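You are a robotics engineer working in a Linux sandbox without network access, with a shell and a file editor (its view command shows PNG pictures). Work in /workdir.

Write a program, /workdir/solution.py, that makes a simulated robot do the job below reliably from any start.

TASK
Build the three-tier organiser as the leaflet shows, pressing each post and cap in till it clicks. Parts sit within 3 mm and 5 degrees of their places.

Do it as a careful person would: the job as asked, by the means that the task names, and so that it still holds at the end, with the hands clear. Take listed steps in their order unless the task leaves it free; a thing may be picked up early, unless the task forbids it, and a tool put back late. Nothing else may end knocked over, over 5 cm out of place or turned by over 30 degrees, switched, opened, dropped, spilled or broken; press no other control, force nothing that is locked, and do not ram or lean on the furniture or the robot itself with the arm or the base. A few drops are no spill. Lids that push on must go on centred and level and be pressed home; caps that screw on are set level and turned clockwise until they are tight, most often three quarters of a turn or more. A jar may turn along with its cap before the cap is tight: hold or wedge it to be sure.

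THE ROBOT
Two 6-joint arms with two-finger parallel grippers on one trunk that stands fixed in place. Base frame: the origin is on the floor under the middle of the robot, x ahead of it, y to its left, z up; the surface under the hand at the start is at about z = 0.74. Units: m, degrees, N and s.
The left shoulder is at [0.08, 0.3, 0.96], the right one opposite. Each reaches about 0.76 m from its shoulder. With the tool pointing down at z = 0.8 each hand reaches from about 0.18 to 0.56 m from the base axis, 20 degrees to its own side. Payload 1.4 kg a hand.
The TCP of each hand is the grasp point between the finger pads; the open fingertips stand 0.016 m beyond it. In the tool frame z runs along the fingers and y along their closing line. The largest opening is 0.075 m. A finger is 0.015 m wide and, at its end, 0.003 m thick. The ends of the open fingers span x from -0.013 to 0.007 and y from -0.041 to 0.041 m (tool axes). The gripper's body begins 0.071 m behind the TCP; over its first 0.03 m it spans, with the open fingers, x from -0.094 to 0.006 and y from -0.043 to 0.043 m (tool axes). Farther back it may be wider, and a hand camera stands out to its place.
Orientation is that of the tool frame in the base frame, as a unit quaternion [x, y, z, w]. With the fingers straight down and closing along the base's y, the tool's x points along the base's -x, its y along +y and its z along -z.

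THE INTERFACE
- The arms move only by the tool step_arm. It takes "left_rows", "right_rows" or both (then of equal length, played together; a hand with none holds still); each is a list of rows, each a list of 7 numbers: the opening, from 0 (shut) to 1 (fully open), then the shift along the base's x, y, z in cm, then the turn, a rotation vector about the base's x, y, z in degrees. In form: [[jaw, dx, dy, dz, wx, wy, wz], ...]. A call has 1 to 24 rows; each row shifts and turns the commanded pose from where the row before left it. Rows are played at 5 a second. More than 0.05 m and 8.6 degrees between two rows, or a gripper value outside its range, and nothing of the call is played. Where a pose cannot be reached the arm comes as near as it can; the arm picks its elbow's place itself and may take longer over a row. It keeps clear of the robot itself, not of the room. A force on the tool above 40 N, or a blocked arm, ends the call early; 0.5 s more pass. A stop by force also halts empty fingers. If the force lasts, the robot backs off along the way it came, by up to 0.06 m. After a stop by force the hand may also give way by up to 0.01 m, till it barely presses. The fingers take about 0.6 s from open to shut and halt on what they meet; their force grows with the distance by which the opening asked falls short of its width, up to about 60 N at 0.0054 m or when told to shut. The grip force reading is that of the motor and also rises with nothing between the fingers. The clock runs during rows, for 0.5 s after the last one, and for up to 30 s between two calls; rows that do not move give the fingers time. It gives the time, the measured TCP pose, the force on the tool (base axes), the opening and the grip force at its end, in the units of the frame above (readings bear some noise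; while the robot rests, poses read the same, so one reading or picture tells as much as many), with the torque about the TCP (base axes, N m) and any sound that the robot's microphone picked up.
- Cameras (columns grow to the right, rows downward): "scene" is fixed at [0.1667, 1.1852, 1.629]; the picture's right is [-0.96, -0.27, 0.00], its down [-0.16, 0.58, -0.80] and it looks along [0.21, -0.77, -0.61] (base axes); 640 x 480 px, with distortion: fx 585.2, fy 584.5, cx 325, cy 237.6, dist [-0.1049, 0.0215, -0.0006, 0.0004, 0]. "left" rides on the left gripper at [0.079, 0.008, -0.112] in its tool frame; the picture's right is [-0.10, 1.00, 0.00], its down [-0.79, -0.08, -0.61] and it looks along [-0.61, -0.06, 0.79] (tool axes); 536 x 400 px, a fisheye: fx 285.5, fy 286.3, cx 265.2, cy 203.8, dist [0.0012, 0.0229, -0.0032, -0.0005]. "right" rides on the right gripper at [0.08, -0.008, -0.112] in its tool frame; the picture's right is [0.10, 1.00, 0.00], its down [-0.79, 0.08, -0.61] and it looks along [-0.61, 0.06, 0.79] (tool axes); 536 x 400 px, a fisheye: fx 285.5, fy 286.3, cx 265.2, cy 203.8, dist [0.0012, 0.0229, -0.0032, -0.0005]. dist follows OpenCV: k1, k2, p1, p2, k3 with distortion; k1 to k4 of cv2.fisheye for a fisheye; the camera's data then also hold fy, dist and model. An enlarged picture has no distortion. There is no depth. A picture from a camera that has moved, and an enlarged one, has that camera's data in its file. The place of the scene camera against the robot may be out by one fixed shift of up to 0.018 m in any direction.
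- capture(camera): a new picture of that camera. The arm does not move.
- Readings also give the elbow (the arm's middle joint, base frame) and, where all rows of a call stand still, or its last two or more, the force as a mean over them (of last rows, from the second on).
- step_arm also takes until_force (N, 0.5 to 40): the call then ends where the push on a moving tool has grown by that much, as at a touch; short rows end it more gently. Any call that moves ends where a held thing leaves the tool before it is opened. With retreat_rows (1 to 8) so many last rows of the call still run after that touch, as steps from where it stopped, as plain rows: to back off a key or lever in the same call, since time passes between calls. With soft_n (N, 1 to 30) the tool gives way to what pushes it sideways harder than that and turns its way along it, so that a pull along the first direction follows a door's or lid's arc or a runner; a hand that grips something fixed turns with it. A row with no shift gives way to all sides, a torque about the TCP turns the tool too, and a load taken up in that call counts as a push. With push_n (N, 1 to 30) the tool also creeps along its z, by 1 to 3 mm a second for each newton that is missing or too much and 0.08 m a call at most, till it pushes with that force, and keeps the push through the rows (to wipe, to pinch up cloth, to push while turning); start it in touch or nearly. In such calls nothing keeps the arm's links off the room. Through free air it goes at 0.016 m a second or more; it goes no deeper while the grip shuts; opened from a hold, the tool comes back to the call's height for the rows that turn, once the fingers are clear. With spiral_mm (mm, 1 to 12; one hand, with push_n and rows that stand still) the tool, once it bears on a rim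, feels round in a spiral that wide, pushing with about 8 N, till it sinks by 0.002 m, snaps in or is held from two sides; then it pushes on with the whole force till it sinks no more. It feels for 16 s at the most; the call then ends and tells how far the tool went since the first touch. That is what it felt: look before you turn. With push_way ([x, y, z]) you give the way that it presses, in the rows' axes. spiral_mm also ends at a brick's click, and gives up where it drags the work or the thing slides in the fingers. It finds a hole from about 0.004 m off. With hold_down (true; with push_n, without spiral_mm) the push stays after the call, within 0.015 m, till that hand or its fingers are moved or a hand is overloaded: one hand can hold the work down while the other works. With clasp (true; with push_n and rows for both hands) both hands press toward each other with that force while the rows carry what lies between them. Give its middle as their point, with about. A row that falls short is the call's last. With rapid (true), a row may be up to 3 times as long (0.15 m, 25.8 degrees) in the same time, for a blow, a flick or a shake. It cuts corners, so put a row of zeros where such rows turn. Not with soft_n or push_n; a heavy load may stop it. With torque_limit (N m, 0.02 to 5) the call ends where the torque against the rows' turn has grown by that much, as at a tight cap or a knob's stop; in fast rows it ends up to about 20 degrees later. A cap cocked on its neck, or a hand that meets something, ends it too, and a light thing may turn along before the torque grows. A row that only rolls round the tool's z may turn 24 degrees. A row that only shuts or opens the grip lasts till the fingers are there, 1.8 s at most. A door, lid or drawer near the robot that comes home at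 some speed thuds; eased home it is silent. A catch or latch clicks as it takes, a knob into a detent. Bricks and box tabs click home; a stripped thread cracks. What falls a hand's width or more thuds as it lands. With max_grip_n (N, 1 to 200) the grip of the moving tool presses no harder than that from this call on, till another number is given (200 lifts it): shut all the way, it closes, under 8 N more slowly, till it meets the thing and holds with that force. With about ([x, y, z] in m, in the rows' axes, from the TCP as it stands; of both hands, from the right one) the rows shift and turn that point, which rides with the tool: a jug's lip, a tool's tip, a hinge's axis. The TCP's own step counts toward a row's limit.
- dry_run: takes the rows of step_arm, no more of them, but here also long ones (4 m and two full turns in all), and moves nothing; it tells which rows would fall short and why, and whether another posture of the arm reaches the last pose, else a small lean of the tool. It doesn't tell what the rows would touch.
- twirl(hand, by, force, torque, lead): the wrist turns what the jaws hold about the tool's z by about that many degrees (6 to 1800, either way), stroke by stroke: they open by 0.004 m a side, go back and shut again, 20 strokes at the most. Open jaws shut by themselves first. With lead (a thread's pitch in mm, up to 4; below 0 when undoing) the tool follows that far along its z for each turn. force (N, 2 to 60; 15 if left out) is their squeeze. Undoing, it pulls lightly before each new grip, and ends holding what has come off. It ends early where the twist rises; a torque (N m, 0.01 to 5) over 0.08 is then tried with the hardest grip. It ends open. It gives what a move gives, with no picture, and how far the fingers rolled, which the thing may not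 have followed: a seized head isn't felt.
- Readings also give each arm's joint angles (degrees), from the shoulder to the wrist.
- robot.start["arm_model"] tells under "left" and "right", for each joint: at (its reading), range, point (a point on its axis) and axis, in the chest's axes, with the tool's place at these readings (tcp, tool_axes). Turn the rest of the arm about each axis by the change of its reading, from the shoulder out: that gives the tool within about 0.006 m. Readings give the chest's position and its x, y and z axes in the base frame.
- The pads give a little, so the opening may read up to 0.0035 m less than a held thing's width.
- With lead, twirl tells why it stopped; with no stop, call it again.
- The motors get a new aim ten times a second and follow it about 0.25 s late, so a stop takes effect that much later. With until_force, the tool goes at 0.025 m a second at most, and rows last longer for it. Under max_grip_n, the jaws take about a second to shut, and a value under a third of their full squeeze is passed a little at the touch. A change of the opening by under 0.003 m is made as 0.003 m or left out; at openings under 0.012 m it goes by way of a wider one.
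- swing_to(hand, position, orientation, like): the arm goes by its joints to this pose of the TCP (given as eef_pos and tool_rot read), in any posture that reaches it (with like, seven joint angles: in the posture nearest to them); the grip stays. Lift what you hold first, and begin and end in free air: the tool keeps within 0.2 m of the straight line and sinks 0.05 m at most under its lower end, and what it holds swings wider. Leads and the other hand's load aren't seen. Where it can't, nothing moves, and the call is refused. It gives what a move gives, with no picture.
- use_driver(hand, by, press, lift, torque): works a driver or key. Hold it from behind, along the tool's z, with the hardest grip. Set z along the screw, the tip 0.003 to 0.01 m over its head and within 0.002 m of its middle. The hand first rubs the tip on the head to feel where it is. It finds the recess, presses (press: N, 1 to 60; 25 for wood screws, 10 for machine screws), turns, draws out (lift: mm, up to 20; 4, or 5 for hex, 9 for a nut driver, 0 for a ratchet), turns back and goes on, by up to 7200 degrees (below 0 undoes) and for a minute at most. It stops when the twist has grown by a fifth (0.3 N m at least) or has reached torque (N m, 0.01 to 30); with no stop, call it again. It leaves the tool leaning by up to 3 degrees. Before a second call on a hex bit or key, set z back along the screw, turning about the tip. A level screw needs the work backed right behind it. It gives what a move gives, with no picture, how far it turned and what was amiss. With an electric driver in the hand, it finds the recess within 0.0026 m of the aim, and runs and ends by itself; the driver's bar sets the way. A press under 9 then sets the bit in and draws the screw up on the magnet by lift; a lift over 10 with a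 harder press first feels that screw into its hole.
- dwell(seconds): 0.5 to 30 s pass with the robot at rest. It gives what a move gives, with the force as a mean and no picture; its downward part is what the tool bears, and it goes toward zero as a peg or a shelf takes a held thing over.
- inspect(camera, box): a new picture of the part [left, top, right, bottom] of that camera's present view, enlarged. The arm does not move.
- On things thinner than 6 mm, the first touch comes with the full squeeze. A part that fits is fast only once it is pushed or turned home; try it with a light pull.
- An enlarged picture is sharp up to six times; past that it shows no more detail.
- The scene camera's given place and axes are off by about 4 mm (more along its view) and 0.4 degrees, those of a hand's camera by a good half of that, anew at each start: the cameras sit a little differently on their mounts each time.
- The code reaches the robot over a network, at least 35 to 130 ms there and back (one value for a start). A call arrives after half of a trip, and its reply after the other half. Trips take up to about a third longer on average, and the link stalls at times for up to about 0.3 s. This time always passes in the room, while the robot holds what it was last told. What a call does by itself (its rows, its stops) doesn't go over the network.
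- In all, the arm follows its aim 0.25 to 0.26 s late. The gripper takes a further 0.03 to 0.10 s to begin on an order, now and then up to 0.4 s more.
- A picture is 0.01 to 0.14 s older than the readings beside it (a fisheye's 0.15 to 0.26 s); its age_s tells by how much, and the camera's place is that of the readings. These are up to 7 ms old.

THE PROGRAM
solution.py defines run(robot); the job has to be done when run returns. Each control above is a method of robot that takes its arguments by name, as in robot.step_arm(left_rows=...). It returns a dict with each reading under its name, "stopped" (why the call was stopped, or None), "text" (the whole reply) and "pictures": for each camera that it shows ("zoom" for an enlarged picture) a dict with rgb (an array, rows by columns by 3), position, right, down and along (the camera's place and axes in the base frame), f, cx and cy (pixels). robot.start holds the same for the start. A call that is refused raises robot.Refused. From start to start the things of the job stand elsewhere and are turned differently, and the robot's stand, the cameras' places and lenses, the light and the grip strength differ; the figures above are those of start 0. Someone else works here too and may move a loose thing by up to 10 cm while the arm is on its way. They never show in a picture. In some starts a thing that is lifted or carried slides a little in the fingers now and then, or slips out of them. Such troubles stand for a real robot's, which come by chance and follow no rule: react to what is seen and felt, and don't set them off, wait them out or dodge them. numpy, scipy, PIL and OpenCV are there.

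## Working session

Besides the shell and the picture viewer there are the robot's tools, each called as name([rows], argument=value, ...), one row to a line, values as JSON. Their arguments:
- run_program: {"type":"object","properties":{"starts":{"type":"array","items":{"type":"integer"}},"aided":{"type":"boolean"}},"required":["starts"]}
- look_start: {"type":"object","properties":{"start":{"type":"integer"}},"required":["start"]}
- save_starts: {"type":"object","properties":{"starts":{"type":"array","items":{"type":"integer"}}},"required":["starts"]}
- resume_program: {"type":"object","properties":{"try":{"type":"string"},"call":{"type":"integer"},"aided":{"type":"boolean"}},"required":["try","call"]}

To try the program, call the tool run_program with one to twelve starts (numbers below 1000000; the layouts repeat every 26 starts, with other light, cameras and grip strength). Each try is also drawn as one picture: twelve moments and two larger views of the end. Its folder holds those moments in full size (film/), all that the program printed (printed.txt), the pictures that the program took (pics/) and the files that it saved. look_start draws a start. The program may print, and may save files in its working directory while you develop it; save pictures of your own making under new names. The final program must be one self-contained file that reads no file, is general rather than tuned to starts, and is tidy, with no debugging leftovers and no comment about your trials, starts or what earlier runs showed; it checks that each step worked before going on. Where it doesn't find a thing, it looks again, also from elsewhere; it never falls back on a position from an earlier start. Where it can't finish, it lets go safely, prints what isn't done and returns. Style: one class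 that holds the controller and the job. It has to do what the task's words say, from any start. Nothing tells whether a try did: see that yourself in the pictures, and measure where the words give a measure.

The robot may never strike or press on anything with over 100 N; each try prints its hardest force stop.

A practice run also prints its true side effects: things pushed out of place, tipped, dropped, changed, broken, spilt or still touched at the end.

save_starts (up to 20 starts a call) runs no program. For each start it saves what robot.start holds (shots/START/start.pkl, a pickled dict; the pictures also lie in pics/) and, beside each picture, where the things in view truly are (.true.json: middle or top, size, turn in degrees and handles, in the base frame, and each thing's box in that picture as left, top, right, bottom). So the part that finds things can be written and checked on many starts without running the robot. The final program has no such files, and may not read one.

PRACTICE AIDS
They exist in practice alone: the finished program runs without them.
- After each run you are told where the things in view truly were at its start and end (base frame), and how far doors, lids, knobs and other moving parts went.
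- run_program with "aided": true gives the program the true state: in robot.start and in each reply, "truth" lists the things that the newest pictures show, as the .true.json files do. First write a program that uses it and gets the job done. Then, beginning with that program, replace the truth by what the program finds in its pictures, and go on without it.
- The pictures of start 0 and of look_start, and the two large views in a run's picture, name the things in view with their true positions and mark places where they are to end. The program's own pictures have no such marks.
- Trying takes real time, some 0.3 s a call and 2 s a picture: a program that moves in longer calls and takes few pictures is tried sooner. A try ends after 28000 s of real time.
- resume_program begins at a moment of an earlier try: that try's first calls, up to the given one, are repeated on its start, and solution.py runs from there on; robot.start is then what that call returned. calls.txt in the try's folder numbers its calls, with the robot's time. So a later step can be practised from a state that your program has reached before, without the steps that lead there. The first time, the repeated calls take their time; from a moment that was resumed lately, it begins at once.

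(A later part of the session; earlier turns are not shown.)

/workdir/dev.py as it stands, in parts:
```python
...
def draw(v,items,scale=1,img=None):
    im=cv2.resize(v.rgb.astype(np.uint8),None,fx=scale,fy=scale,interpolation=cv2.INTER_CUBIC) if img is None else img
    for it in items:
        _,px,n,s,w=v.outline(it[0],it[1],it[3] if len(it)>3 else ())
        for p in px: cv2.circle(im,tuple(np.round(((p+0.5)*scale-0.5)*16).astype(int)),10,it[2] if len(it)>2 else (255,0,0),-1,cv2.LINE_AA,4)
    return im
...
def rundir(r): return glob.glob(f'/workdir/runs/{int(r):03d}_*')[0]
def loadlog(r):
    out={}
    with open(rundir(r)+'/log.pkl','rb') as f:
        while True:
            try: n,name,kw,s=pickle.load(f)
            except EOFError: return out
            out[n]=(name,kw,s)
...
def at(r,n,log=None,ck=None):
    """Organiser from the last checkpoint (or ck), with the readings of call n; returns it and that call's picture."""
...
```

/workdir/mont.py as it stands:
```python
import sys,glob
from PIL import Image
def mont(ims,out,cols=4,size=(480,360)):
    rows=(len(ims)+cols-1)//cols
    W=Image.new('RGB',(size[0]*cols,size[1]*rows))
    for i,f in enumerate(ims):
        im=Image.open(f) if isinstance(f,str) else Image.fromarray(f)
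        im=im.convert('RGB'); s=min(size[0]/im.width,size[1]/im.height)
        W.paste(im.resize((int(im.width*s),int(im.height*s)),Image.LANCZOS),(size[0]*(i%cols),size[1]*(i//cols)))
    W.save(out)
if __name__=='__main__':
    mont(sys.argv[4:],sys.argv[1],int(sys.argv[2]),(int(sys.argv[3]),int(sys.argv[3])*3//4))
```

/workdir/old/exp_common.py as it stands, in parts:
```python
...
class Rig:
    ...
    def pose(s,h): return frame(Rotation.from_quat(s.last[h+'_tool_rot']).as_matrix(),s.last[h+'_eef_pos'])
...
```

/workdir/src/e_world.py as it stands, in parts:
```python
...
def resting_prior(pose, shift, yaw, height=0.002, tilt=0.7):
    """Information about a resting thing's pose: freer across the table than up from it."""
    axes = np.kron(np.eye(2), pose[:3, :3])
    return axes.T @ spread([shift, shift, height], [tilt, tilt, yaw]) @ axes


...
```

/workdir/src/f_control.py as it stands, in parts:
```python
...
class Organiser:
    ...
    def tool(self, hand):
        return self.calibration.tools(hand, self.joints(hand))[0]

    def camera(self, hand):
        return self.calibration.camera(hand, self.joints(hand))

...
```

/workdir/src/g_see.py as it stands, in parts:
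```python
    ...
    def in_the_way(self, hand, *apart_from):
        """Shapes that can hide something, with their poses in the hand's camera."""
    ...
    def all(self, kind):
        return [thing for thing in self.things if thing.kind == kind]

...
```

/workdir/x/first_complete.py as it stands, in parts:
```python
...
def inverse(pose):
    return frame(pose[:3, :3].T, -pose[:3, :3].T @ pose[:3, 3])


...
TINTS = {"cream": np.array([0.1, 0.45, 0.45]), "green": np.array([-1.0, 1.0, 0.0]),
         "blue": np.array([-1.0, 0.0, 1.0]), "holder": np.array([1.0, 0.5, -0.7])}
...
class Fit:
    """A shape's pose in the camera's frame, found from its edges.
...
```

```bash
cd /workdir && cat src/h_move.py src/i_plan.py; cat dev.py devtail.py build.py nt.sh x/full.py
```

```text
    # ------------------------------------------------------------ keeping clear

    def arm_balls(self, hand, path, opening, load=None):
        """Centres (n, m, 3) and radii of balls that fill the forearm, the gripper and its load."""
        balls = gripper_balls(hand, round(opening, 3)).copy()
        balls[:, 3] += 0.035 * np.linalg.norm(balls[:, :3] - FINGERTIP * Z, axis=1)
        if load:
            part = part_balls(load.kind)
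            balls = np.vstack([balls, np.column_stack([apply(load.pose, part[:, :3]), part[:, 3]])])
        tools = self.calibration.tools(hand, path)
        centres = balls[:, :3] @ tools[:, :3, :3].transpose(0, 2, 1) + tools[:, None, :3, 3]
        elbow, wrist, hub, outward = self.calibration.links(hand, path)
        arm = [(elbow + share * (wrist - elbow), 0.05) for share in (0.4, 0.6, 0.8, 1.0)]
        arm += [(hub + 0.052 * outward, 0.042), (hub + 0.075 * outward, 0.042),
                ((hub + wrist) / 2 + 0.04 * outward, 0.045)]
        return (np.concatenate([centres, np.stack([centre for centre, _ in arm], 1)], 1),
                np.r_[balls[:, 3], [radius for _, radius in arm]])

    def room(self, centres, radii, apart_from=(), horizon=0.04):
        """How far each ball is from the nearest thing on the table, up to a horizon."""
        gaps = np.where(centres[:, 2] < TABLE + 0.3, self.clutter[Chart.cells(centres)], 1.0) - radii
        for thing in self.things:
            if thing not in apart_from:
                local = apply(inverse(thing.pose), centres)
                low, high = thing.shape.bounds()
                near = np.maximum(low - local, local - high).max(1) < radii + horizon
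                gaps[near] = np.minimum(gaps[near], thing.shape.gap(local[near]) - radii[near])
        return np.minimum(gaps, horizon)

    def clearance(self, hand, path, opening, load=None, apart_from=(), other_arm=False):
        """The least distance between the arm and the room for each joint vector."""
        centres, radii = self.arm_balls(hand, np.reshape(path, (-1, 6)), opening, load)
        count, radii = len(centres), np.tile(radii, len(centres))
        centres = centres.reshape(-1, 3)
        gaps = np.minimum(self.room(centres, radii, apart_from), centres[:, 2] - radii - TABLE)
        near = centres[:, 0] < 0.28
        gaps[near] = np.minimum(gaps[near], CHEST.gap(centres[near]) - radii[near])
        if other_arm:
            other = OTHER[hand]
            theirs, sizes = self.arm_balls(other, self.joints(other)[None], self.opening[other], self.held[other])
            gaps = np.minimum(gaps, cKDTree(theirs[0]).query(centres, distance_upper_bound=0.2)[0] - radii - 0.055)
        return gaps.reshape(count, -1).min(1)

    def route(self, hand, goal):
        """Joint vectors from where the arm is to a goal, arching over what is in the way."""
        start = self.joints(hand)
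        ends = self.clearance(hand, [start, goal], self.opening[hand], self.held[hand], other_arm=True)
        detours = [np.array([0, -back, fold, 0, 0, 0.0]) for back, fold in
                   ((0, 0), (5, 0), (10, 0), (16, 0), (16, 10), (24, 0), (28, 18), (35, 5), (0, -14), (10, -20))]
        detours += list(self.random.normal([0, -15, 0, 0, 0, 0], [18, 12, 14, 18, 18, 10], (60, 6)))
        best, best_spare = None, -1.0
        for detour in detours:
            share = 0.5 - 0.5 * np.cos(np.linspace(0, math.pi, 120))[:, None]
            path = start + share * (goal - start) + np.sin(math.pi * share) ** 0.7 * detour
            path = np.clip(path, np.minimum(LOW, np.minimum(start, goal)), np.maximum(HIGH, np.maximum(start, goal)))
            way = np.r_[0, np.cumsum(np.abs(np.diff(path, axis=0)) @ JOINT_LEVERS)]
            marks = np.linspace(0, way[-1], int(way[-1] / 0.02) + 3)
            path = np.column_stack([np.interp(marks, way, column) for column in path.T])
            need = np.minimum(0.025, np.minimum(ends[0] + 0.1 * marks, ends[1] + 0.1 * marks[::-1]) - 0.003)
            gaps = self.clearance(hand, path, self.opening[hand], self.held[hand], other_arm=True)
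            spare = np.where(gaps > np.minimum(need, 0.008), gaps - need, -1.0).min()
            if spare > best_spare:
                best, best_spare = path, spare
            if spare >= 0:
                break
        if best is None:
            raise Trouble(f"the {hand} arm has no free way")
        stride = 2 if self.held[hand] else 3
        keep = sorted({*range(2, len(best) - 2, stride), 1, len(best) - 2, len(best) - 1})
        return best[keep]

    def travel(self, hand, goal):
        if np.abs(goal - self.joints(hand)).max() > 1.0:
            self.follow(hand, self.route(hand, goal), rest=1)

    def approach(self, hand, pose):
        goal = self.calibration.solve(hand, pose[None])[0]
        if joint_room(goal) < -6:
            raise Trouble(f"the {hand} arm cannot reach there")
        self.travel(hand, goal)

    def park(self, hand):
        self.travel(hand, PARKED)

    # ------------------------------------------------------------ planning

    def reaches(self, hand, kind, poses, pressing=False):
        """For each grasp, the tool's poses at a part in any of some poses, and what each would cost."""
        grasps = np.array([grasp.pose for grasp in GRASPS[kind]])
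        turned = (np.array(poses)[:, None] @ symmetries(kind)).reshape(-1, 4, 4)
        tools = turned[None] @ grasps[:, None]
        flat = tools.reshape(-1, 4, 4)
        cost = np.full(len(flat), np.inf)
        halves = np.repeat([grasp.opening / 2 + 0.003 for grasp in GRASPS[kind]], len(turned))
        lowest = (flat[:, 2, 3] - np.abs(flat[:, 2, 1]) * halves
                  + (flat[:, 2, [0, 2]] @ np.array(GRIPPER_OUTLINE).T).min(1))
        fit = (flat[:, 2, 2] < -0.3) & (lowest > TABLE - 0.001)
        q = self.calibration.solve(hand, flat[fit])
        cost[fit] = np.maximum(strain(q), strain(self.calibration.solve(hand, frame(None, HOVER * Z) @ flat[fit])))
        if pressing:
            cost[fit] += np.maximum(-joint_room(q + wind_up(hand, q, -PRESSES[-2] * Z)), 0)
        return tools, cost.reshape(tools.shape[:2])

    def free_reach(self, hand, part, grasp, tools, costs, limit):
        """The cheapest of some tool poses that the gripper can come down to and shut at, with its cost."""
        best, best_cost = None, limit
        for index in np.argsort(costs):
            if costs[index] >= best_cost:
                break
            path = self.calibration.solve(hand, np.array([shifted(tools[index], h * Z) for h in (0, 0.02, 0.045)]))
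            centres, radii = self.arm_balls(hand, path, grasp.opening)
            centres, radii = centres.reshape(-1, 3), np.tile(radii, 3)
            shut, sizes = self.arm_balls(hand, path[:1], 0.0)
            own = part.shape.gap(apply(grasp.pose @ inverse(tools[index]), centres)) - radii
            gap = min(self.room(centres, radii, (part,), 0.01).min(), self.room(shut[0], sizes, (part,), 0.01).min(),
                      own.min() + 0.003, self.clearance(hand, path, grasp.opening, None, self.things).min() + 0.002)
            cost = costs[index] + (max(0.007 - gap, 0) / 0.004) ** 2
            if gap > 0.001 and cost < best_cost:
                best, best_cost = tools[index], cost
        return best, best_cost

    def plan(self, part, targets, building, limit=np.inf, hands=HANDS):
        """The best way to bring a part to one of some poses without setting it down; None if there is none."""
        best = None
        for hand in hands:
            picks, pick_costs = self.reaches(hand, part.kind, [part.pose])
            if np.isinf(pick_costs).all():
                continue
            places, place_costs = self.reaches(hand, part.kind, targets, building and part.kind in LENGTH)
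            own = np.array([g.cost if g.firm or not building else np.inf for g in GRASPS[part.kind]])
            for failed_hand, failed in part.setbacks:
                own = own + [1.5 * (hand == failed_hand) * (apart(g.pose, failed.pose)[1] < 8) + 0.3
                             for g in GRASPS[part.kind]]
            bounds = own + pick_costs.min(1) + place_costs.min(1)
            for i in np.argsort(bounds):
                if bounds[i] >= limit:
                    break
                grasp, spare = GRASPS[part.kind][i], limit - own[i]
                pick, cost = self.free_reach(hand, part, grasp, picks[i], pick_costs[i], spare - place_costs[i].min())
                if pick is not None:
                    place, more = self.free_reach(hand, part, grasp, places[i], place_costs[i], spare - cost)
                    if place is not None:
                        limit = own[i] + cost + more
                        best = Move(hand, part, grasp, pick, place, limit, building)
        return best

    def on_table(self, points, margin):
        """Whether points lie within the part of the table that things were found on."""
        hull = cv2.convexHull(np.float32(self.ground))
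        return all(cv2.pointPolygonTest(hull, (float(p[0]), float(p[1])), True) > margin for p in points)

    def spacing(self, kind, pose, apart_from, horizon):
        """How far a part in some pose would be from the nearest other thing."""
        balls = part_balls(kind)
        return self.room(apply(pose, balls[:, :3]), balls[:, 3], apart_from, horizon).min()

    def free_spots(self, part, count):
        """Resting poses for a part on free stretches of the table, each with a cost for crowding."""
        spots = []
        for _ in range(12 * count):
            x, y, yaw = self.random.uniform([0.24, -0.62, 0], [0.66, 0.62, 360])
            attitude = self.random.choice(["upright", "upright", "lying"]) if part.kind == "cap" else "lying"
            pose = resting_pose(part.kind, attitude, x, y, yaw)
            points = apply(pose, part_balls(part.kind)[:, :3])
            if not self.on_table(points[:4] if part.kind in TRAYS else points[:2], 0.004 if part.kind in TRAYS else 0.02):
                continue
            gap = self.spacing(part.kind, pose, (part,), 0.05)
            if gap > 0.018 and site_gap(self.site, points).min() > SITE_MARGIN + 0.015:
                spots.append((pose, (0.05 - gap) * 30))
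                if len(spots) == count:
                    break
        return spots

    def plan_by_stages(self, part, targets, building, limit=np.inf):
        """The first of two moves that bring a part to one of some poses by way of the table."""
        best, start = None, part.pose
        for pose, crowding in self.free_spots(part, 90):
            first = self.plan(part, [pose], False, limit - crowding - 1.0)
            if first:
                part.pose = pose
                second = self.plan(part, targets, building, limit - crowding - first.cost)
                part.pose = start
                if second:
                    best, limit = first, first.cost + second.cost + crowding
        if best:
            best.cost = limit
        return best

    def plan_aside(self, part):
        """A move that puts a part on a free spot, best where it is easy to take again."""
        best, limit = None, np.inf
        for pose, crowding in self.free_spots(part, 60):
            awkward = crowding + 12 * min(np.linalg.norm(pose[:2, 3] - [0.42, 0.25 * side]) for side in (-1, 1))
            move = self.plan(part, [pose], False, limit - awkward)
            if move:
                best, limit = move, move.cost + awkward
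        return best

    def plan_release(self, hand):
        """A move that puts what a hand holds on a free spot."""
        part, grasp = self.held[hand], self.grip[hand]
        index, best, limit = GRASPS[part.kind].index(grasp), None, np.inf
        for pose, crowding in self.free_spots(part, 80):
            far = crowding + 4 * np.linalg.norm(pose[:2, 3] - [0.42, 0.25 * SIDE[hand]])
            tools, costs = self.reaches(hand, part.kind, [pose])
            place, cost = self.free_reach(hand, part, grasp, tools[index], costs[index], limit - far)
            if place is not None:
                best, limit = Move(hand, part, grasp, None, place, cost), cost + far
        return best

    def in_the_site(self, site):
        return [thing for thing in self.things if thing.kind in LENGTH and not self.in_holder(thing)
                and site_gap(site, apply(thing.pose, part_balls(thing.kind)[:, :3])).min() < SITE_MARGIN]

    def in_holder(self, post):
        return any(np.linalg.norm(apply(holder.pose, HOLDER_HOLES)[:, :2] - post.pose[:2, 3], axis=1).min() < 0.012
                   for holder in self.things if holder.kind == "holder") and post.attitude == "upright"

    def choose_site(self):
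        """Where to build: both arms must reach all four sockets, and little should be in the way."""
        fixed = [thing for thing in self.things if thing is self.base or thing.kind in LENGTH]
        sites = [self.base.pose] + [tray_on_table("cream", x, y, yaw) for x in np.arange(0.33, 0.55, 0.012)
                                    for y in np.arange(-0.12, 0.121, 0.015) for yaw in range(0, 180, 15)]
        rated = []
        for site in sites:
            sockets = apply(site, SOCKETS)
            far = np.array([np.linalg.norm((sockets - arm_base(hand))[:, :2], axis=1).max() for hand in HANDS])
            rated.append((((np.maximum(far - 0.5, 0) / 0.035) ** 2).sum() + (site is not self.base.pose) * 1.0, site))
        best, limit = self.base.pose, np.inf
        for cost, site in sorted(rated, key=lambda pair: pair[0]):
            if cost >= limit:
                break
            if site is not self.base.pose:
                if not self.on_table(apply(site, SOCKETS), 0.0):
                    continue
                gap = self.spacing("cream", site, fixed, 0.04)
                cost += ((0.04 - gap) / 0.02) ** 2 if gap > 0.012 else np.inf
            cost += 1.2 * len(self.in_the_site(site))
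            if cost < limit:
                best, limit = site, cost
        return best
import glob,pickle,json,time,sys,os
_src=''.join(open(_f).read() for _f in sorted(glob.glob('/workdir/src/*.py')))+open('/workdir/devtail.py').read()
open('/workdir/_all.py','w').write(_src);exec(compile(_src,'/workdir/_all.py','exec'))
from mont import mont
def draw(v,items,scale=1,img=None):
    im=cv2.resize(v.rgb.astype(np.uint8),None,fx=scale,fy=scale,interpolation=cv2.INTER_CUBIC) if img is None else img
    for it in items:
        _,px,n,s,w=v.outline(it[0],it[1],it[3] if len(it)>3 else ())
        for p in px: cv2.circle(im,tuple(np.round(((p+0.5)*scale-0.5)*16).astype(int)),10,it[2] if len(it)>2 else (255,0,0),-1,cv2.LINE_AA,4)
    return im
def true_pose(t):
    k=KIND[t['name']]
    R=spin(Z,t['yaw'])@spin(Y,t['tilt'])
    off={'cream':0.011,'green':0.015,'blue':0.015,'long':0.053,'short':0.0405,'cap':0.0135,'holder':0.0105}[k]
    return k,frame(R,np.array(t['centre'])-R@Z*off)
def loadpic(f):
    j=json.load(open(f[:-4]+'.json')); j['rgb']=cv2.imread(f)[:,:,::-1]; return View(j)
def rundir(r): return glob.glob(f'/workdir/runs/{int(r):03d}_*')[0]
def loadlog(r):
    out={}
    with open(rundir(r)+'/log.pkl','rb') as f:
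        while True:
            try: n,name,kw,s=pickle.load(f)
            except EOFError: return out
            out[n]=(name,kw,s)
def decoded(s):
    s=dict(s); s['pictures']={k:{**p,'rgb':cv2.imdecode(p['png'],1)} for k,p in s['pictures'].items()}; return s
class Ended(BaseException): pass
class Replay:
    """Gives back the logged replies, as long as the same calls are made."""
    class Refused(Exception): pass
    def __init__(self,r,n=None):
        self.log=loadlog(r); self.n=min(self.log) if n is None else n; self.start=decoded(self.log[self.n][2])
    def __getattr__(self,name):
        def call(**kw):
            self.n+=1
            if self.n not in self.log or self.log[self.n][0]!=name: raise Ended(self.n,name)
            return decoded(self.log[self.n][2])
        return call
def note(*a): pass
def replay(r,n=None):
    if n is None: return Organiser(Replay(r))
    o=Organiser.__new__(Organiser); o.robot=Replay(r,n); restore(o,rundir(r)+f'/ck_{n:04d}.pkl'); return o
def at(r,n,log=None,ck=None):
    """Organiser from the last checkpoint (or ck), with the readings of call n; returns it and that call's picture."""
    log=log or loadlog(r)
    cks=sorted(glob.glob(rundir(r)+'/ck_*.pkl')); early=[c for c in cks if int(c[-8:-4])<=n]
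    o=Organiser.__new__(Organiser); restore(o,ck or (early[-1] if early else cks[0])); o.robot=None
    for i in sorted(log):
        if i<=n: o.reading.update({k:v for k,v in log[i][2].items() if k!='pictures'})
    p=decoded(log[n][2])['pictures']
    return o,(View(list(p.values())[0]) if p else None)


# ================= development harness (not part of the final program)
import pickle, os, time, traceback, json
np.set_printoptions(precision=2, suppress=True, linewidth=170)
KIND={'small cream tray':'cream','small green tray':'green','small blue tray':'blue','long post':'long','short post':'short','post cap':'cap','post holder':'holder'}
def note(*a):
    with open('notes.txt','a') as f: print(*a,file=f)
def strip(r):
    r=dict(r); r['pictures']={k:{a:b for a,b in p.items() if a!='rgb'} for k,p in r.get('pictures',{}).items()}; return r
class Recorder:
    def __init__(self, robot, n=0):
        self.robot, self.start, self.Refused, self.n = robot, robot.start, robot.Refused, n
        self.file=open('log.pkl','wb'); self.truth=robot.start.get('truth'); self.wait=0
        self.put('start',{},robot.start)
    def put(self,name,kw,r):
        s=strip(r)
        for k,p in r.get('pictures',{}).items(): s['pictures'][k]['png']=cv2.imencode('.png',np.ascontiguousarray(p['rgb']),[cv2.IMWRITE_PNG_COMPRESSION,1])[1]
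        pickle.dump((self.n,name,kw,s),self.file); self.file.flush()
    def __getattr__(self,name):
        def call(**kw):
            t=time.time(); r=getattr(self.robot,name)(**kw); self.n+=1; self.wait+=time.time()-t
            if r.get('truth'): self.truth=r['truth']
            self.put(name,kw,r); return r
        return call
def checkpoint(o,label):
    if not isinstance(o.robot,Recorder): return
    d={k:v for k,v in o.__dict__.items() if k!='robot'}; d['reading']=strip(d['reading'])
    d['lens']={h:lean(v) for h,v in d['lens'].items()}
    class P(pickle.Pickler):
        def reducer_override(s,obj):
            if type(obj).__name__ in ('Thing','Shape','View','Calibration','Move','Grasp','Friction'): return (dict,({'__cls':type(obj).__name__},),None,None,iter(obj.__dict__.items()))
            return NotImplemented
    with open(f'ck_{o.robot.n:04d}.pkl','wb') as f: P(f).dump(d)
    note(f'[ck {o.robot.n} t={o.reading["clock"]:.0f}]',label)
def lean(v):
    w=View.__new__(View); w.__dict__={k:x for k,x in v.__dict__.items() if k not in('rgb','tone','usable')}; return w
def revive(x,memo):
    if id(x) in memo: return memo[id(x)]
    if isinstance(x,dict):
        if '__cls' in x:
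            c=globals()[x['__cls']]; o=memo[id(x)]=c.__new__(c); o.__dict__={k:revive(v,memo) for k,v in x.items() if k!='__cls'}; return o
        return {k:revive(v,memo) for k,v in x.items()}
    if isinstance(x,(list,tuple)): return type(x)(revive(v,memo) for v in x)
    return x
def restore(o,path):
    raw=pickle.load(open(path,'rb')); o.__dict__.update(revive(raw,{}))
    for t in o.things+[t for t in o.held.values() if t]:
        if t is not o.base: t.shape=SHAPES[t.kind]
def begin(robot):
    """Organiser, restored from /workdir/resume.txt when this is a resumed try."""
    if robot.start['clock']>0:
        path=open('/workdir/resume.txt').read().strip(); o=Organiser.__new__(Organiser)
        o.robot=Recorder(robot,int(path[-8:-4])); restore(o,path); o.reading.update({k:v for k,v in robot.start.items() if k!='pictures'}); return o,True
    return Organiser(Recorder(robot)),False
def layout_truth():
    s=int(os.getcwd().split('start')[-1].split('_')[0])%26; out={}
    for c in ('scene','left','right'):
        for t in json.load(open(f'/workdir/shots/{s}/pics/000_{c}.true.json'))['things']: out[(t['name'],tuple(t['centre']))]=t
    return list(out.values())
def compare(o,truth):
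    left=list(o.things); line=[]
    for t in truth:
        k=KIND.get(t['name'])
        if not k: continue
        c=np.array(t['centre']); m=min([x for x in left if x.kind==k],key=lambda x:np.linalg.norm(x.middle[:2]-c[:2]),default=None)
        if m is None or np.linalg.norm(m.middle[:2]-c[:2])>0.03: line.append(f'MISSING {k}{c}'); continue
        left.remove(m); e=np.linalg.norm(m.middle[:2]-c[:2])*1000
        ax=spin(Z,t['yaw'])@spin(Y,t['tilt'])
        a=angle_between(ax[:,2],m.pose[:3,2]) if k in LENGTH else abs(wrap(yaw_of(m.pose)-t['yaw'],180))
        line.append(f'{k[0:2]}{e:.0f}'+(f'/ANGLE{a:.0f}' if a>5 else ''))
    print(' '.join(line),'| extra:',[(x.kind,x.attitude,x.middle[:2].round(2).tolist()) for x in left])
def status(o,hand,label=''):
    T,pl,ax=arm_chain(hand,o.read_joints(hand)); F=np.array(o.reading[hand+'_force']); M=np.array(o.reading[hand+'_moment'])
    tau=(np.cross(ax[0],T[0,:3,3]-pl[0])@F)+ax[0]@M
    extra=[l for l in o.reading['text'].split('\n') if not l.startswith(('left','right','chest','clock'))]
    note(label,'p',(o.tool(hand)[:3,3]*1000).round(1),'F',F,*extra)
def remark(o):
    extra=[l for l in o.reading['text'].split('\n') if not l.startswith(('left','right','chest','clock')) and l.strip() and 'heard: snap'!=l.strip()]
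    if extra: note('REMARK',getattr(o.robot,'n',0),*extra)
def show(o,m):
    if not m: return 'none'
    g=m.grasp; up=inverse(g.pose)[:3,2]
    return f'{"BUILD" if m.building else "shift"} {m.part.kind} {m.hand} cost {m.cost:.1f} beta {np.degrees(np.arctan2(up[0],-up[2])):.0f} pick {o.calibration.solve(m.hand,m.pick[None])[0].round()} place {o.calibration.solve(m.hand,m.place[None])[0].round()}'
def audit(o,hand,part):
    """estimated against true place of the held part, relative to the cream tray (aided runs)"""
    T=o.robot.__dict__.get('truth')
    if not T: return
    T=T['things'] if isinstance(T,dict) else T
    est=apply(o.tool(hand)@part.pose,(LENGTH.get(part.kind,0.03)/2)*Z)-apply(o.base.pose,0.011*Z)
    c=[t for t in T if KIND.get(t['name'])=='cream']; p=[t for t in T if KIND.get(t['name'])==part.kind]
    if not c or not p: return
    rel=[(np.array(t['centre'])-c[0]['centre'],t) for t in p]; r,t=min(rel,key=lambda x:np.linalg.norm(x[0]-est))
    note('audit true-est',((r-est)*1000).round(1),'tilt',t['tilt'])
import glob,sys,re
s=''.join(open(f).read() for f in sorted(glob.glob('/workdir/src/*.py')))
if len(sys.argv)>1: s+=open('/workdir/devtail.py').read()+'\n'+open(sys.argv[1]).read()
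else: s=re.sub(r'(?m)^ +(note|status|audit|checkpoint|remark)\(.*\n','',s)
open('/workdir/solution.py','w').write(s); compile(s,'solution.py','exec')
#!/bin/bash
d=$(ls -d /workdir/runs/$(printf %03d $1)_*)
grep -v -E "^(relocate|sight|load|settled|width|down|[0-9]+\.0 .*\]$)" $d/notes.txt | cut -c1-140 | tail -${2:-70}; echo ...; tail -${3:-6} $d/notes.txt
def run(robot):
    o,_=begin(robot); t=time.time()
    try: o.run()
    except BaseException: note(traceback.format_exc()); raise
    finally: print('real',round(o.robot.wait),round(time.time()-t),'troubles',open('notes.txt').read().count('TROUBLE'),'missed',open('notes.txt').read().count('MISSED'))
```

```bash
cd /workdir && python3 - <<'E'
s=open('dev.py').read()
s=s.replace("def rundir(r): return glob.glob(f'/workdir/runs/{int(r):03d}_*')[0]","def rundir(r):\n    a,_,b=str(r).partition(':'); return glob.glob(f'/workdir/runs/{int(a):03d}_start{b or \"*\"}')[0]")
open('dev.py','w').write(s)
open('nt.sh','w').write('''#!/bin/bash
a=${1%%:*}; b=${1#*:}; [ "$a" = "$1" ] && b='*'
d=$(ls -d /workdir/runs/$(printf %03d $a)_start$b)
grep -v -E "^(relocate|sight|load|settled|width|down|[0-9]+\\.0 .*\\]$)" $d/notes.txt | cut -c1-140 | tail -${2:-70}; echo ...; tail -${3:-6} $d/notes.txt
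''')
E
cat t13.py t11.py; grep -n -B8 "TROUBLE" runs/021_start1/notes.txt | cut -c1-150 | head -120
```

```text
from dev import *
r=int(sys.argv[1]); log=loadlog(r); ims=[]
for n in map(int,sys.argv[2:]):
    p=list(decoded(log[n][2])['pictures'].values())[0]; im=np.ascontiguousarray(p['rgb']); cv2.putText(im,f'{n}',(5,30),0,0.8,(255,255,0),2); ims.append(im)
mont(ims,'pics/a.png',min(len(ims),4),(440,440))
from dev import *
r=int(sys.argv[1]); log=loadlog(r); a,b=int(sys.argv[2]),int(sys.argv[3]); want=sys.argv[4] if len(sys.argv)>4 else None
for n,(name,kw,s) in log.items():
    if not a<=n<=b: continue
    extra=[l for l in s['text'].split('\n') if not l.startswith(('left','right','chest','clock','picture','Picture'))] if name=='step_arm' else []
    tr=''
    if want and s.get('truth'):
        T=s['truth']; T=T['things'] if isinstance(T,dict) else T
        tr=[(t['centre'],t['tilt']) for t in T if KIND.get(t['name'])==want]
    if extra or tr: print(n,name,round(s.get('clock',0)),extra,tr)
70-audit true-est [-0.   0.7  2.6] tilt 0
71-entry [ 0.01  0.32 15.39]
72-height [-2.72] [-0.53 -0.63]
73-9.0 p [387.8  78.9 838.2] F [ 0.3 -2.  11.9]
74-13.0 p [387.6  78.9 836.6] F [ 0.5 -4.3 14.4] heard: snap
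75-[ck 189 t=258] long
76-move BUILD long left cost 0.9 beta 48 pick [ -2.  45. 107.  69.  59.  33.] place [37. 51. 83. 65. 44. 65.]
77-relocate long [0.29] 37 [ 3.42 -8.83 -0.27]
78:TROUBLE the long post is not where it was
--
111-entry [-0.47  0.26 16.25]
112-height [-1.05] [ 0.17 -0.53]
113-9.0 p [463.2   2.7 838. ] F [-0.8 -0.4 10.8]
114-13.0 p [463.    2.8 836.8] F [ 0.8 -2.3 14.3]
115-17.0 p [462.7   2.5 834.8] F [ 1.6 -1.3 19.5] heard: snap
116-[ck 261 t=360] long
117-move BUILD long right cost 1.2 beta 48 pick [42. 48. 95. 31. 43. 97.] place [ 9. 47. 94. 67. 50. 51.]
118-relocate long [0.29] 40 [ 5.29  2.94 -2.57]
119:TROUBLE the long post is not where it was
--
166-settled [ 1.41  0.09 -0.63]
167-width 0.018 50.5
168-load short 0.11 15 [-0.22  0.98  2.07] [-2.06  0.62 -0.69]
169-load short 0.17 20 [-7.95 -1.4  -1.32] [2.06 0.85 0.35]
170-sight cream 0.73 484 [-1.45  1.45 -1.  ]
171-load short 0.19 23 [-6.34 -0.07 -0.04] [-0.58 -3.5  -0.85]
172-sight cream 0.73 506 [ 0.19 -0.18 -0.29]
173-audit true-est [  5.1 -19.5   0.9] tilt 0
174:TROUBLE cannot make out the short post in the fingers
--
213-audit true-est [0.4 0.2 2.1] tilt 1
214-entry [ 0.2   0.01 16.58]
215-height [-1.28] [-0.41 -0.3 ]
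216-9.0 p [396.2  76.1 928.1] F [ 1.9  0.3 11. ]
217-13.0 p [396.5  75.9 926.4] F [ 0.8  1.4 13.8] heard: snap
218-[ck 489 t=710] short
219-move shift short left cost 4.6 beta 68 pick [ 72.  64.  57.  30.  87. -45.] place [ 14.  36. 109.  14.  90.   1.]
220-relocate short [0.54, 0.8] 133 [40.82 70.14 -2.85]
221:TROUBLE the short post has moved
--
261-settled [-1.    0.39 -0.39]
262-width 0.018 50.1
263-load short 0.1 14 [-0.37 -0.61 -0.08] [ 2.06 -0.93  1.43]
264-load short 0.17 19 [-7.89 -0.02 -2.06] [-0.01 -2.19 -0.04]
265-sight cream 0.62 283 [-1.19  0.11 -1.07]
266-load short 0.18 21 [-6.29  0.28 -0.15] [-0.53  5.16 -0.24]
267-sight cream 0.66 294 [ 0.87 -2.2   0.64]
268-audit true-est [11.  15.1  0.9] tilt 0
269:TROUBLE cannot make out the short post in the fingers
270-[ck 606 t=933] short
271-load short 0.13 14 [-8.09 -0.39 -2.65] [ 0.33 -1.87 -0.21]
272-relocate short [0.15, 0.09] 24 [ 3.95 -1.74 -1.11]
273:TROUBLE the short post is not where it was
--
279-settled [ 1.07  0.02 -0.35]
280-width 0.0174 49.9
281-load short 0.12 17 [-0.52 -1.5   6.35] [ 2.58 -2.52  0.46]
282-load short 0.12 17 [ 3.57  0.33 -1.73] [-0.41  0.49  0.09]
283-sight cream 0.65 283 [-0.32 -0.39 -0.43]
284-load short 0.13 18 [ 2.    0.57 -2.08] [-0.86  0.32  0.01]
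285-sight cream 0.65 279 [ 0.77 -0.07 -0.01]
286-audit true-est [10.6 14.4  2.9] tilt 1
287:TROUBLE cannot make out the short post in the fingers
```

```bash
cd /workdir && sed -i 's/r=int(sys.argv\[1\])/r=sys.argv[1]/' t13.py t11.py && sed -n 160,174p runs/021_start1/notes.txt | cut -c1-150; python3 - <<'E'
from dev import *
log=loadlog('21:1')
print([(n,v[0]) for n,v in log.items() if 363<=n<=400 and v[0]!='step_arm'])
print([(n,v[0]) for n,v in log.items() if 189<=n<=200 and v[0]!='step_arm'])
print([(n,v[0]) for n,v in log.items() if 261<=n<=270 and v[0]!='step_arm'])
print([(n,v[0]) for n,v in log.items() if 489<=n<=500 and v[0]!='step_arm'])
E
```

```text
load green 0.68 356 [-0.01  0.06 -0.38] [ 0.58 -0.11  0.06]
height [-1.27 -1.83 -2.23 -1.68] [-1.81  2.92]
[ck 363 t=508] short
move BUILD short right cost 2.5 beta 48 pick [  0.  71.  47.  52.  53. -76.] place [  6.  25. 107.  63.  45.  71.]
relocate short [0.72, 0.55] 96 [-2.12  2.28  1.47]
relocate short [0.69] 87 [-0.2   0.12  0.25]
settled [ 1.41  0.09 -0.63]
width 0.018 50.5
load short 0.11 15 [-0.22  0.98  2.07] [-2.06  0.62 -0.69]
load short 0.17 20 [-7.95 -1.4  -1.32] [2.06 0.85 0.35]
sight cream 0.73 484 [-1.45  1.45 -1.  ]
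load short 0.19 23 [-6.34 -0.07 -0.04] [-0.58 -3.5  -0.85]
sight cream 0.73 506 [ 0.19 -0.18 -0.29]
audit true-est [  5.1 -19.5   0.9] tilt 0
TROUBLE cannot make out the short post in the fingers
[(369, 'inspect'), (373, 'inspect'), (380, 'inspect'), (383, 'inspect'), (384, 'capture'), (387, 'inspect'), (388, 'capture'), (393, 'inspect'), (399, 'inspect')]
[(193, 'inspect'), (196, 'capture'), (197, 'inspect'), (198, 'inspect')]
[(267, 'inspect')]
[(495, 'inspect')]
```

```bash
cd /workdir && python3 t13.py 21:1 369 373 380 383 193 267 495 387
```

```text
(no output)
```

View /workdir/pics/a.png

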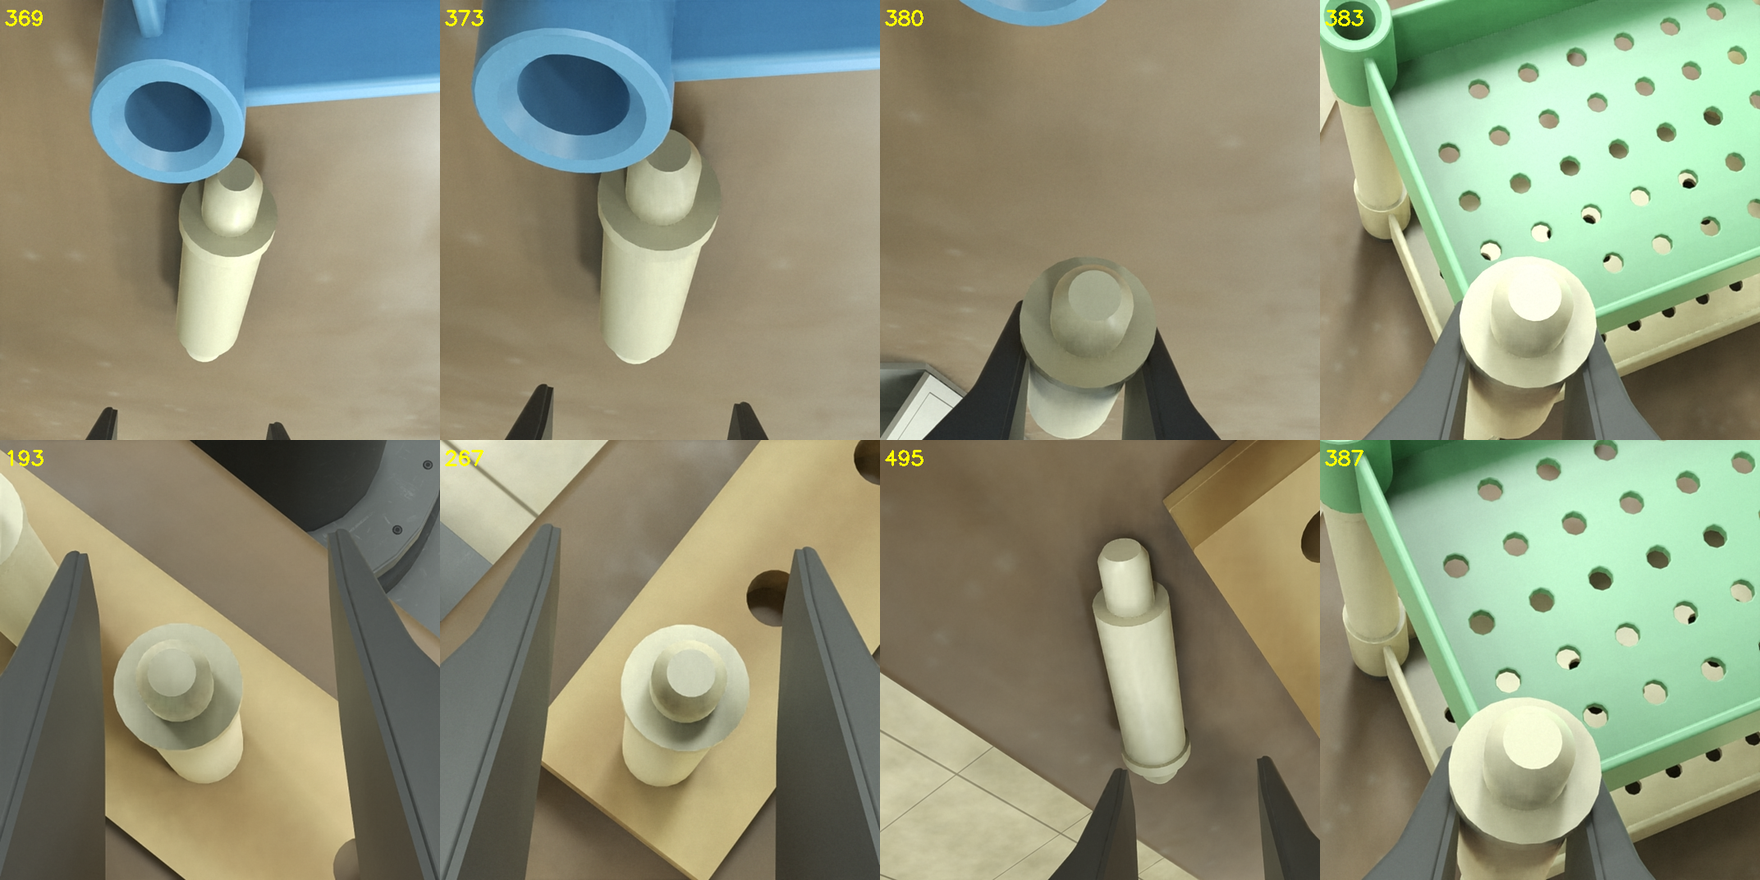

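```bash
cd /workdir && cat > t14.py <<'E'
from dev import *
ims=[]
log=loadlog('21:1')
for n,hand in ((193,'left'),(267,'right')):
    o,v=at('21:1',n,log)
    cam=o.camera(hand); tool=o.tool(hand)
    part=min(o.all('long'),key=lambda t:np.linalg.norm(t.middle-tool[:3,3]))
    others=o.in_the_way(hand,part)
    im=draw(v,[(part.shape,inverse(cam)@part.pose,(255,0,0),others)])
    for reach in (0.01,0.005):
        f=Fit([v],part.shape,inverse(cam)@part.pose,resting_prior(part.pose,reach,10,0.003,1.5),reach,TINTS['cream'],others)
        print(n,reach,f.score,f.count,((cam@f.pose)-part.pose)[:3,3]*1000, part.pose[:3,2])
        im=draw(v,[(part.shape,f.pose,(0,255,0) if reach>0.007 else (0,0,255),others)],img=im)
    ims.append(im)
mont(ims,'pics/a.png',2,(700,700))
E
python3 t14.py
```

```text
193 0.01 0.6570475831682787 22.20820831108782 [2.54 1.55 2.17] [0. 0. 1.]
193 0.005 0.65509797271422 22.142311477740634 [2.52 1.44 2.18] [0. 0. 1.]Traceback (most recent call last):
  File "/workdir/t14.py", line 7, in <module>
    part=min(o.all('long'),key=lambda t:np.linalg.norm(t.middle-tool[:3,3]))
ValueError: min() iterable argument is empty
```

View /workdir/pics/a.png

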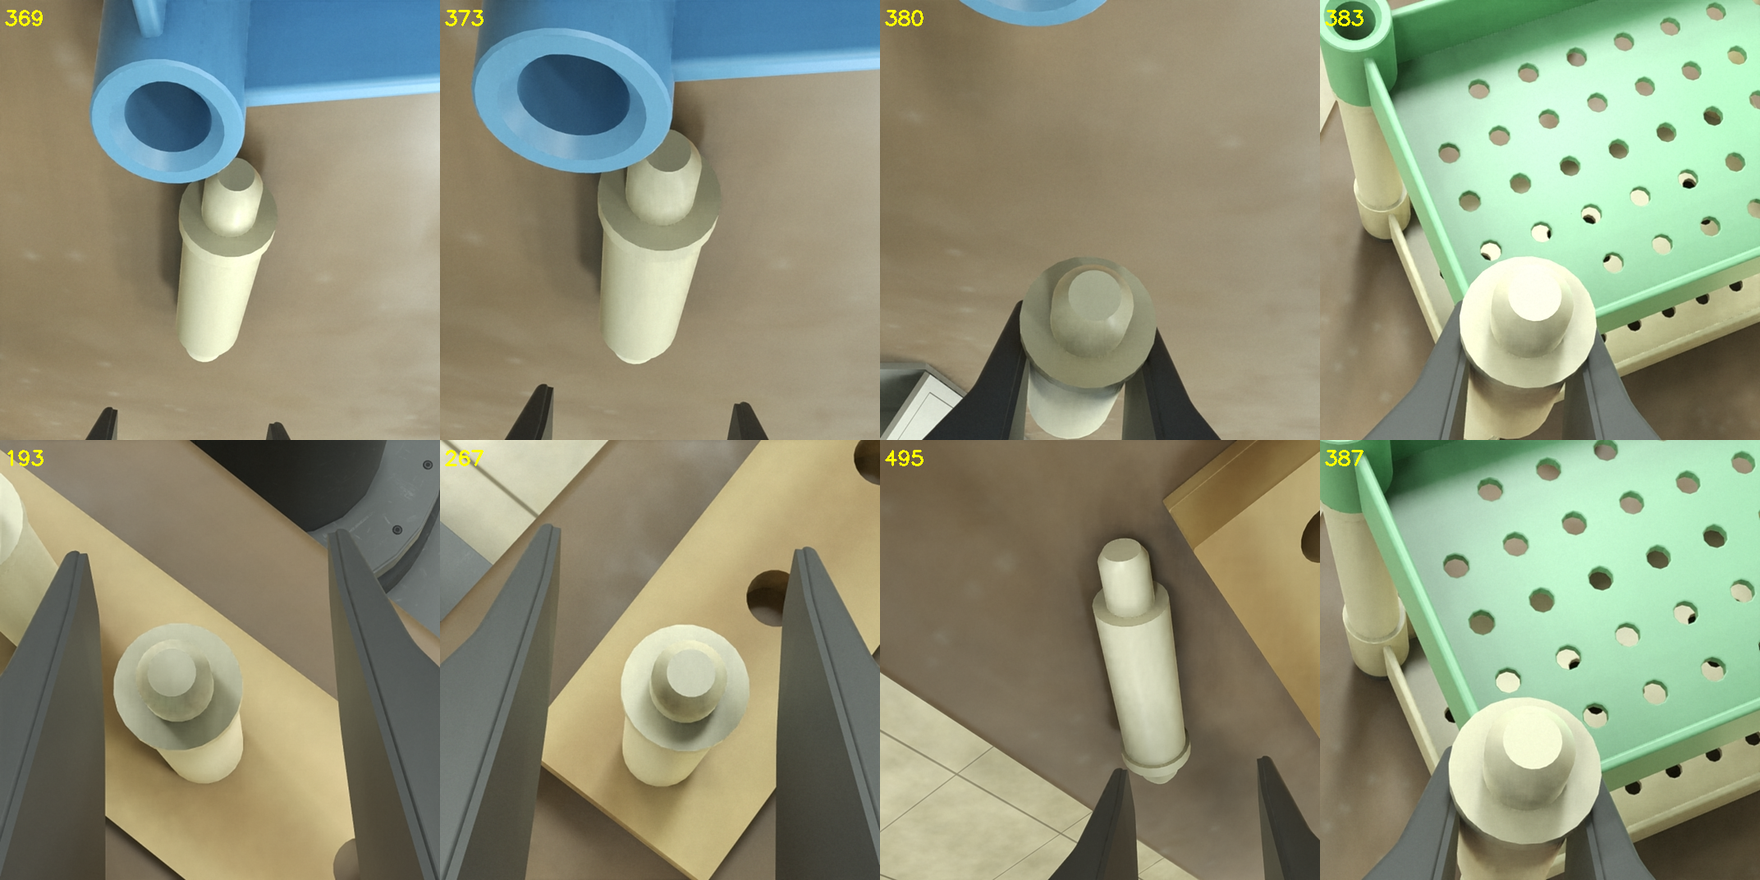

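```bash
cd /workdir && sed -i 's/early=\[c for c in cks if int(c\[-8:-4\])<=n\]/early=[c for c in cks if int(c[-8:-4])<n]/' dev.py && python3 t14.py
```

```text
193 0.01 0.2820321751306338 35.671429510522564 [ 3.24 -9.33 -0.38] [ 0.01 -0.    1.  ]
193 0.005 0.11266968286618263 15.264488634710425 [-2.54  1.75 -1.12] [ 0.01 -0.    1.  ]
267 0.01 0.6701559033368815 95.9529222397747 [ 5.24 -0.61 -0.5 ] [ 0.01 -0.    1.  ]
267 0.005 0.29839591218724193 37.233841922724054 [0.66 6.06 0.72] [ 0.01 -0.    1.  ]
```

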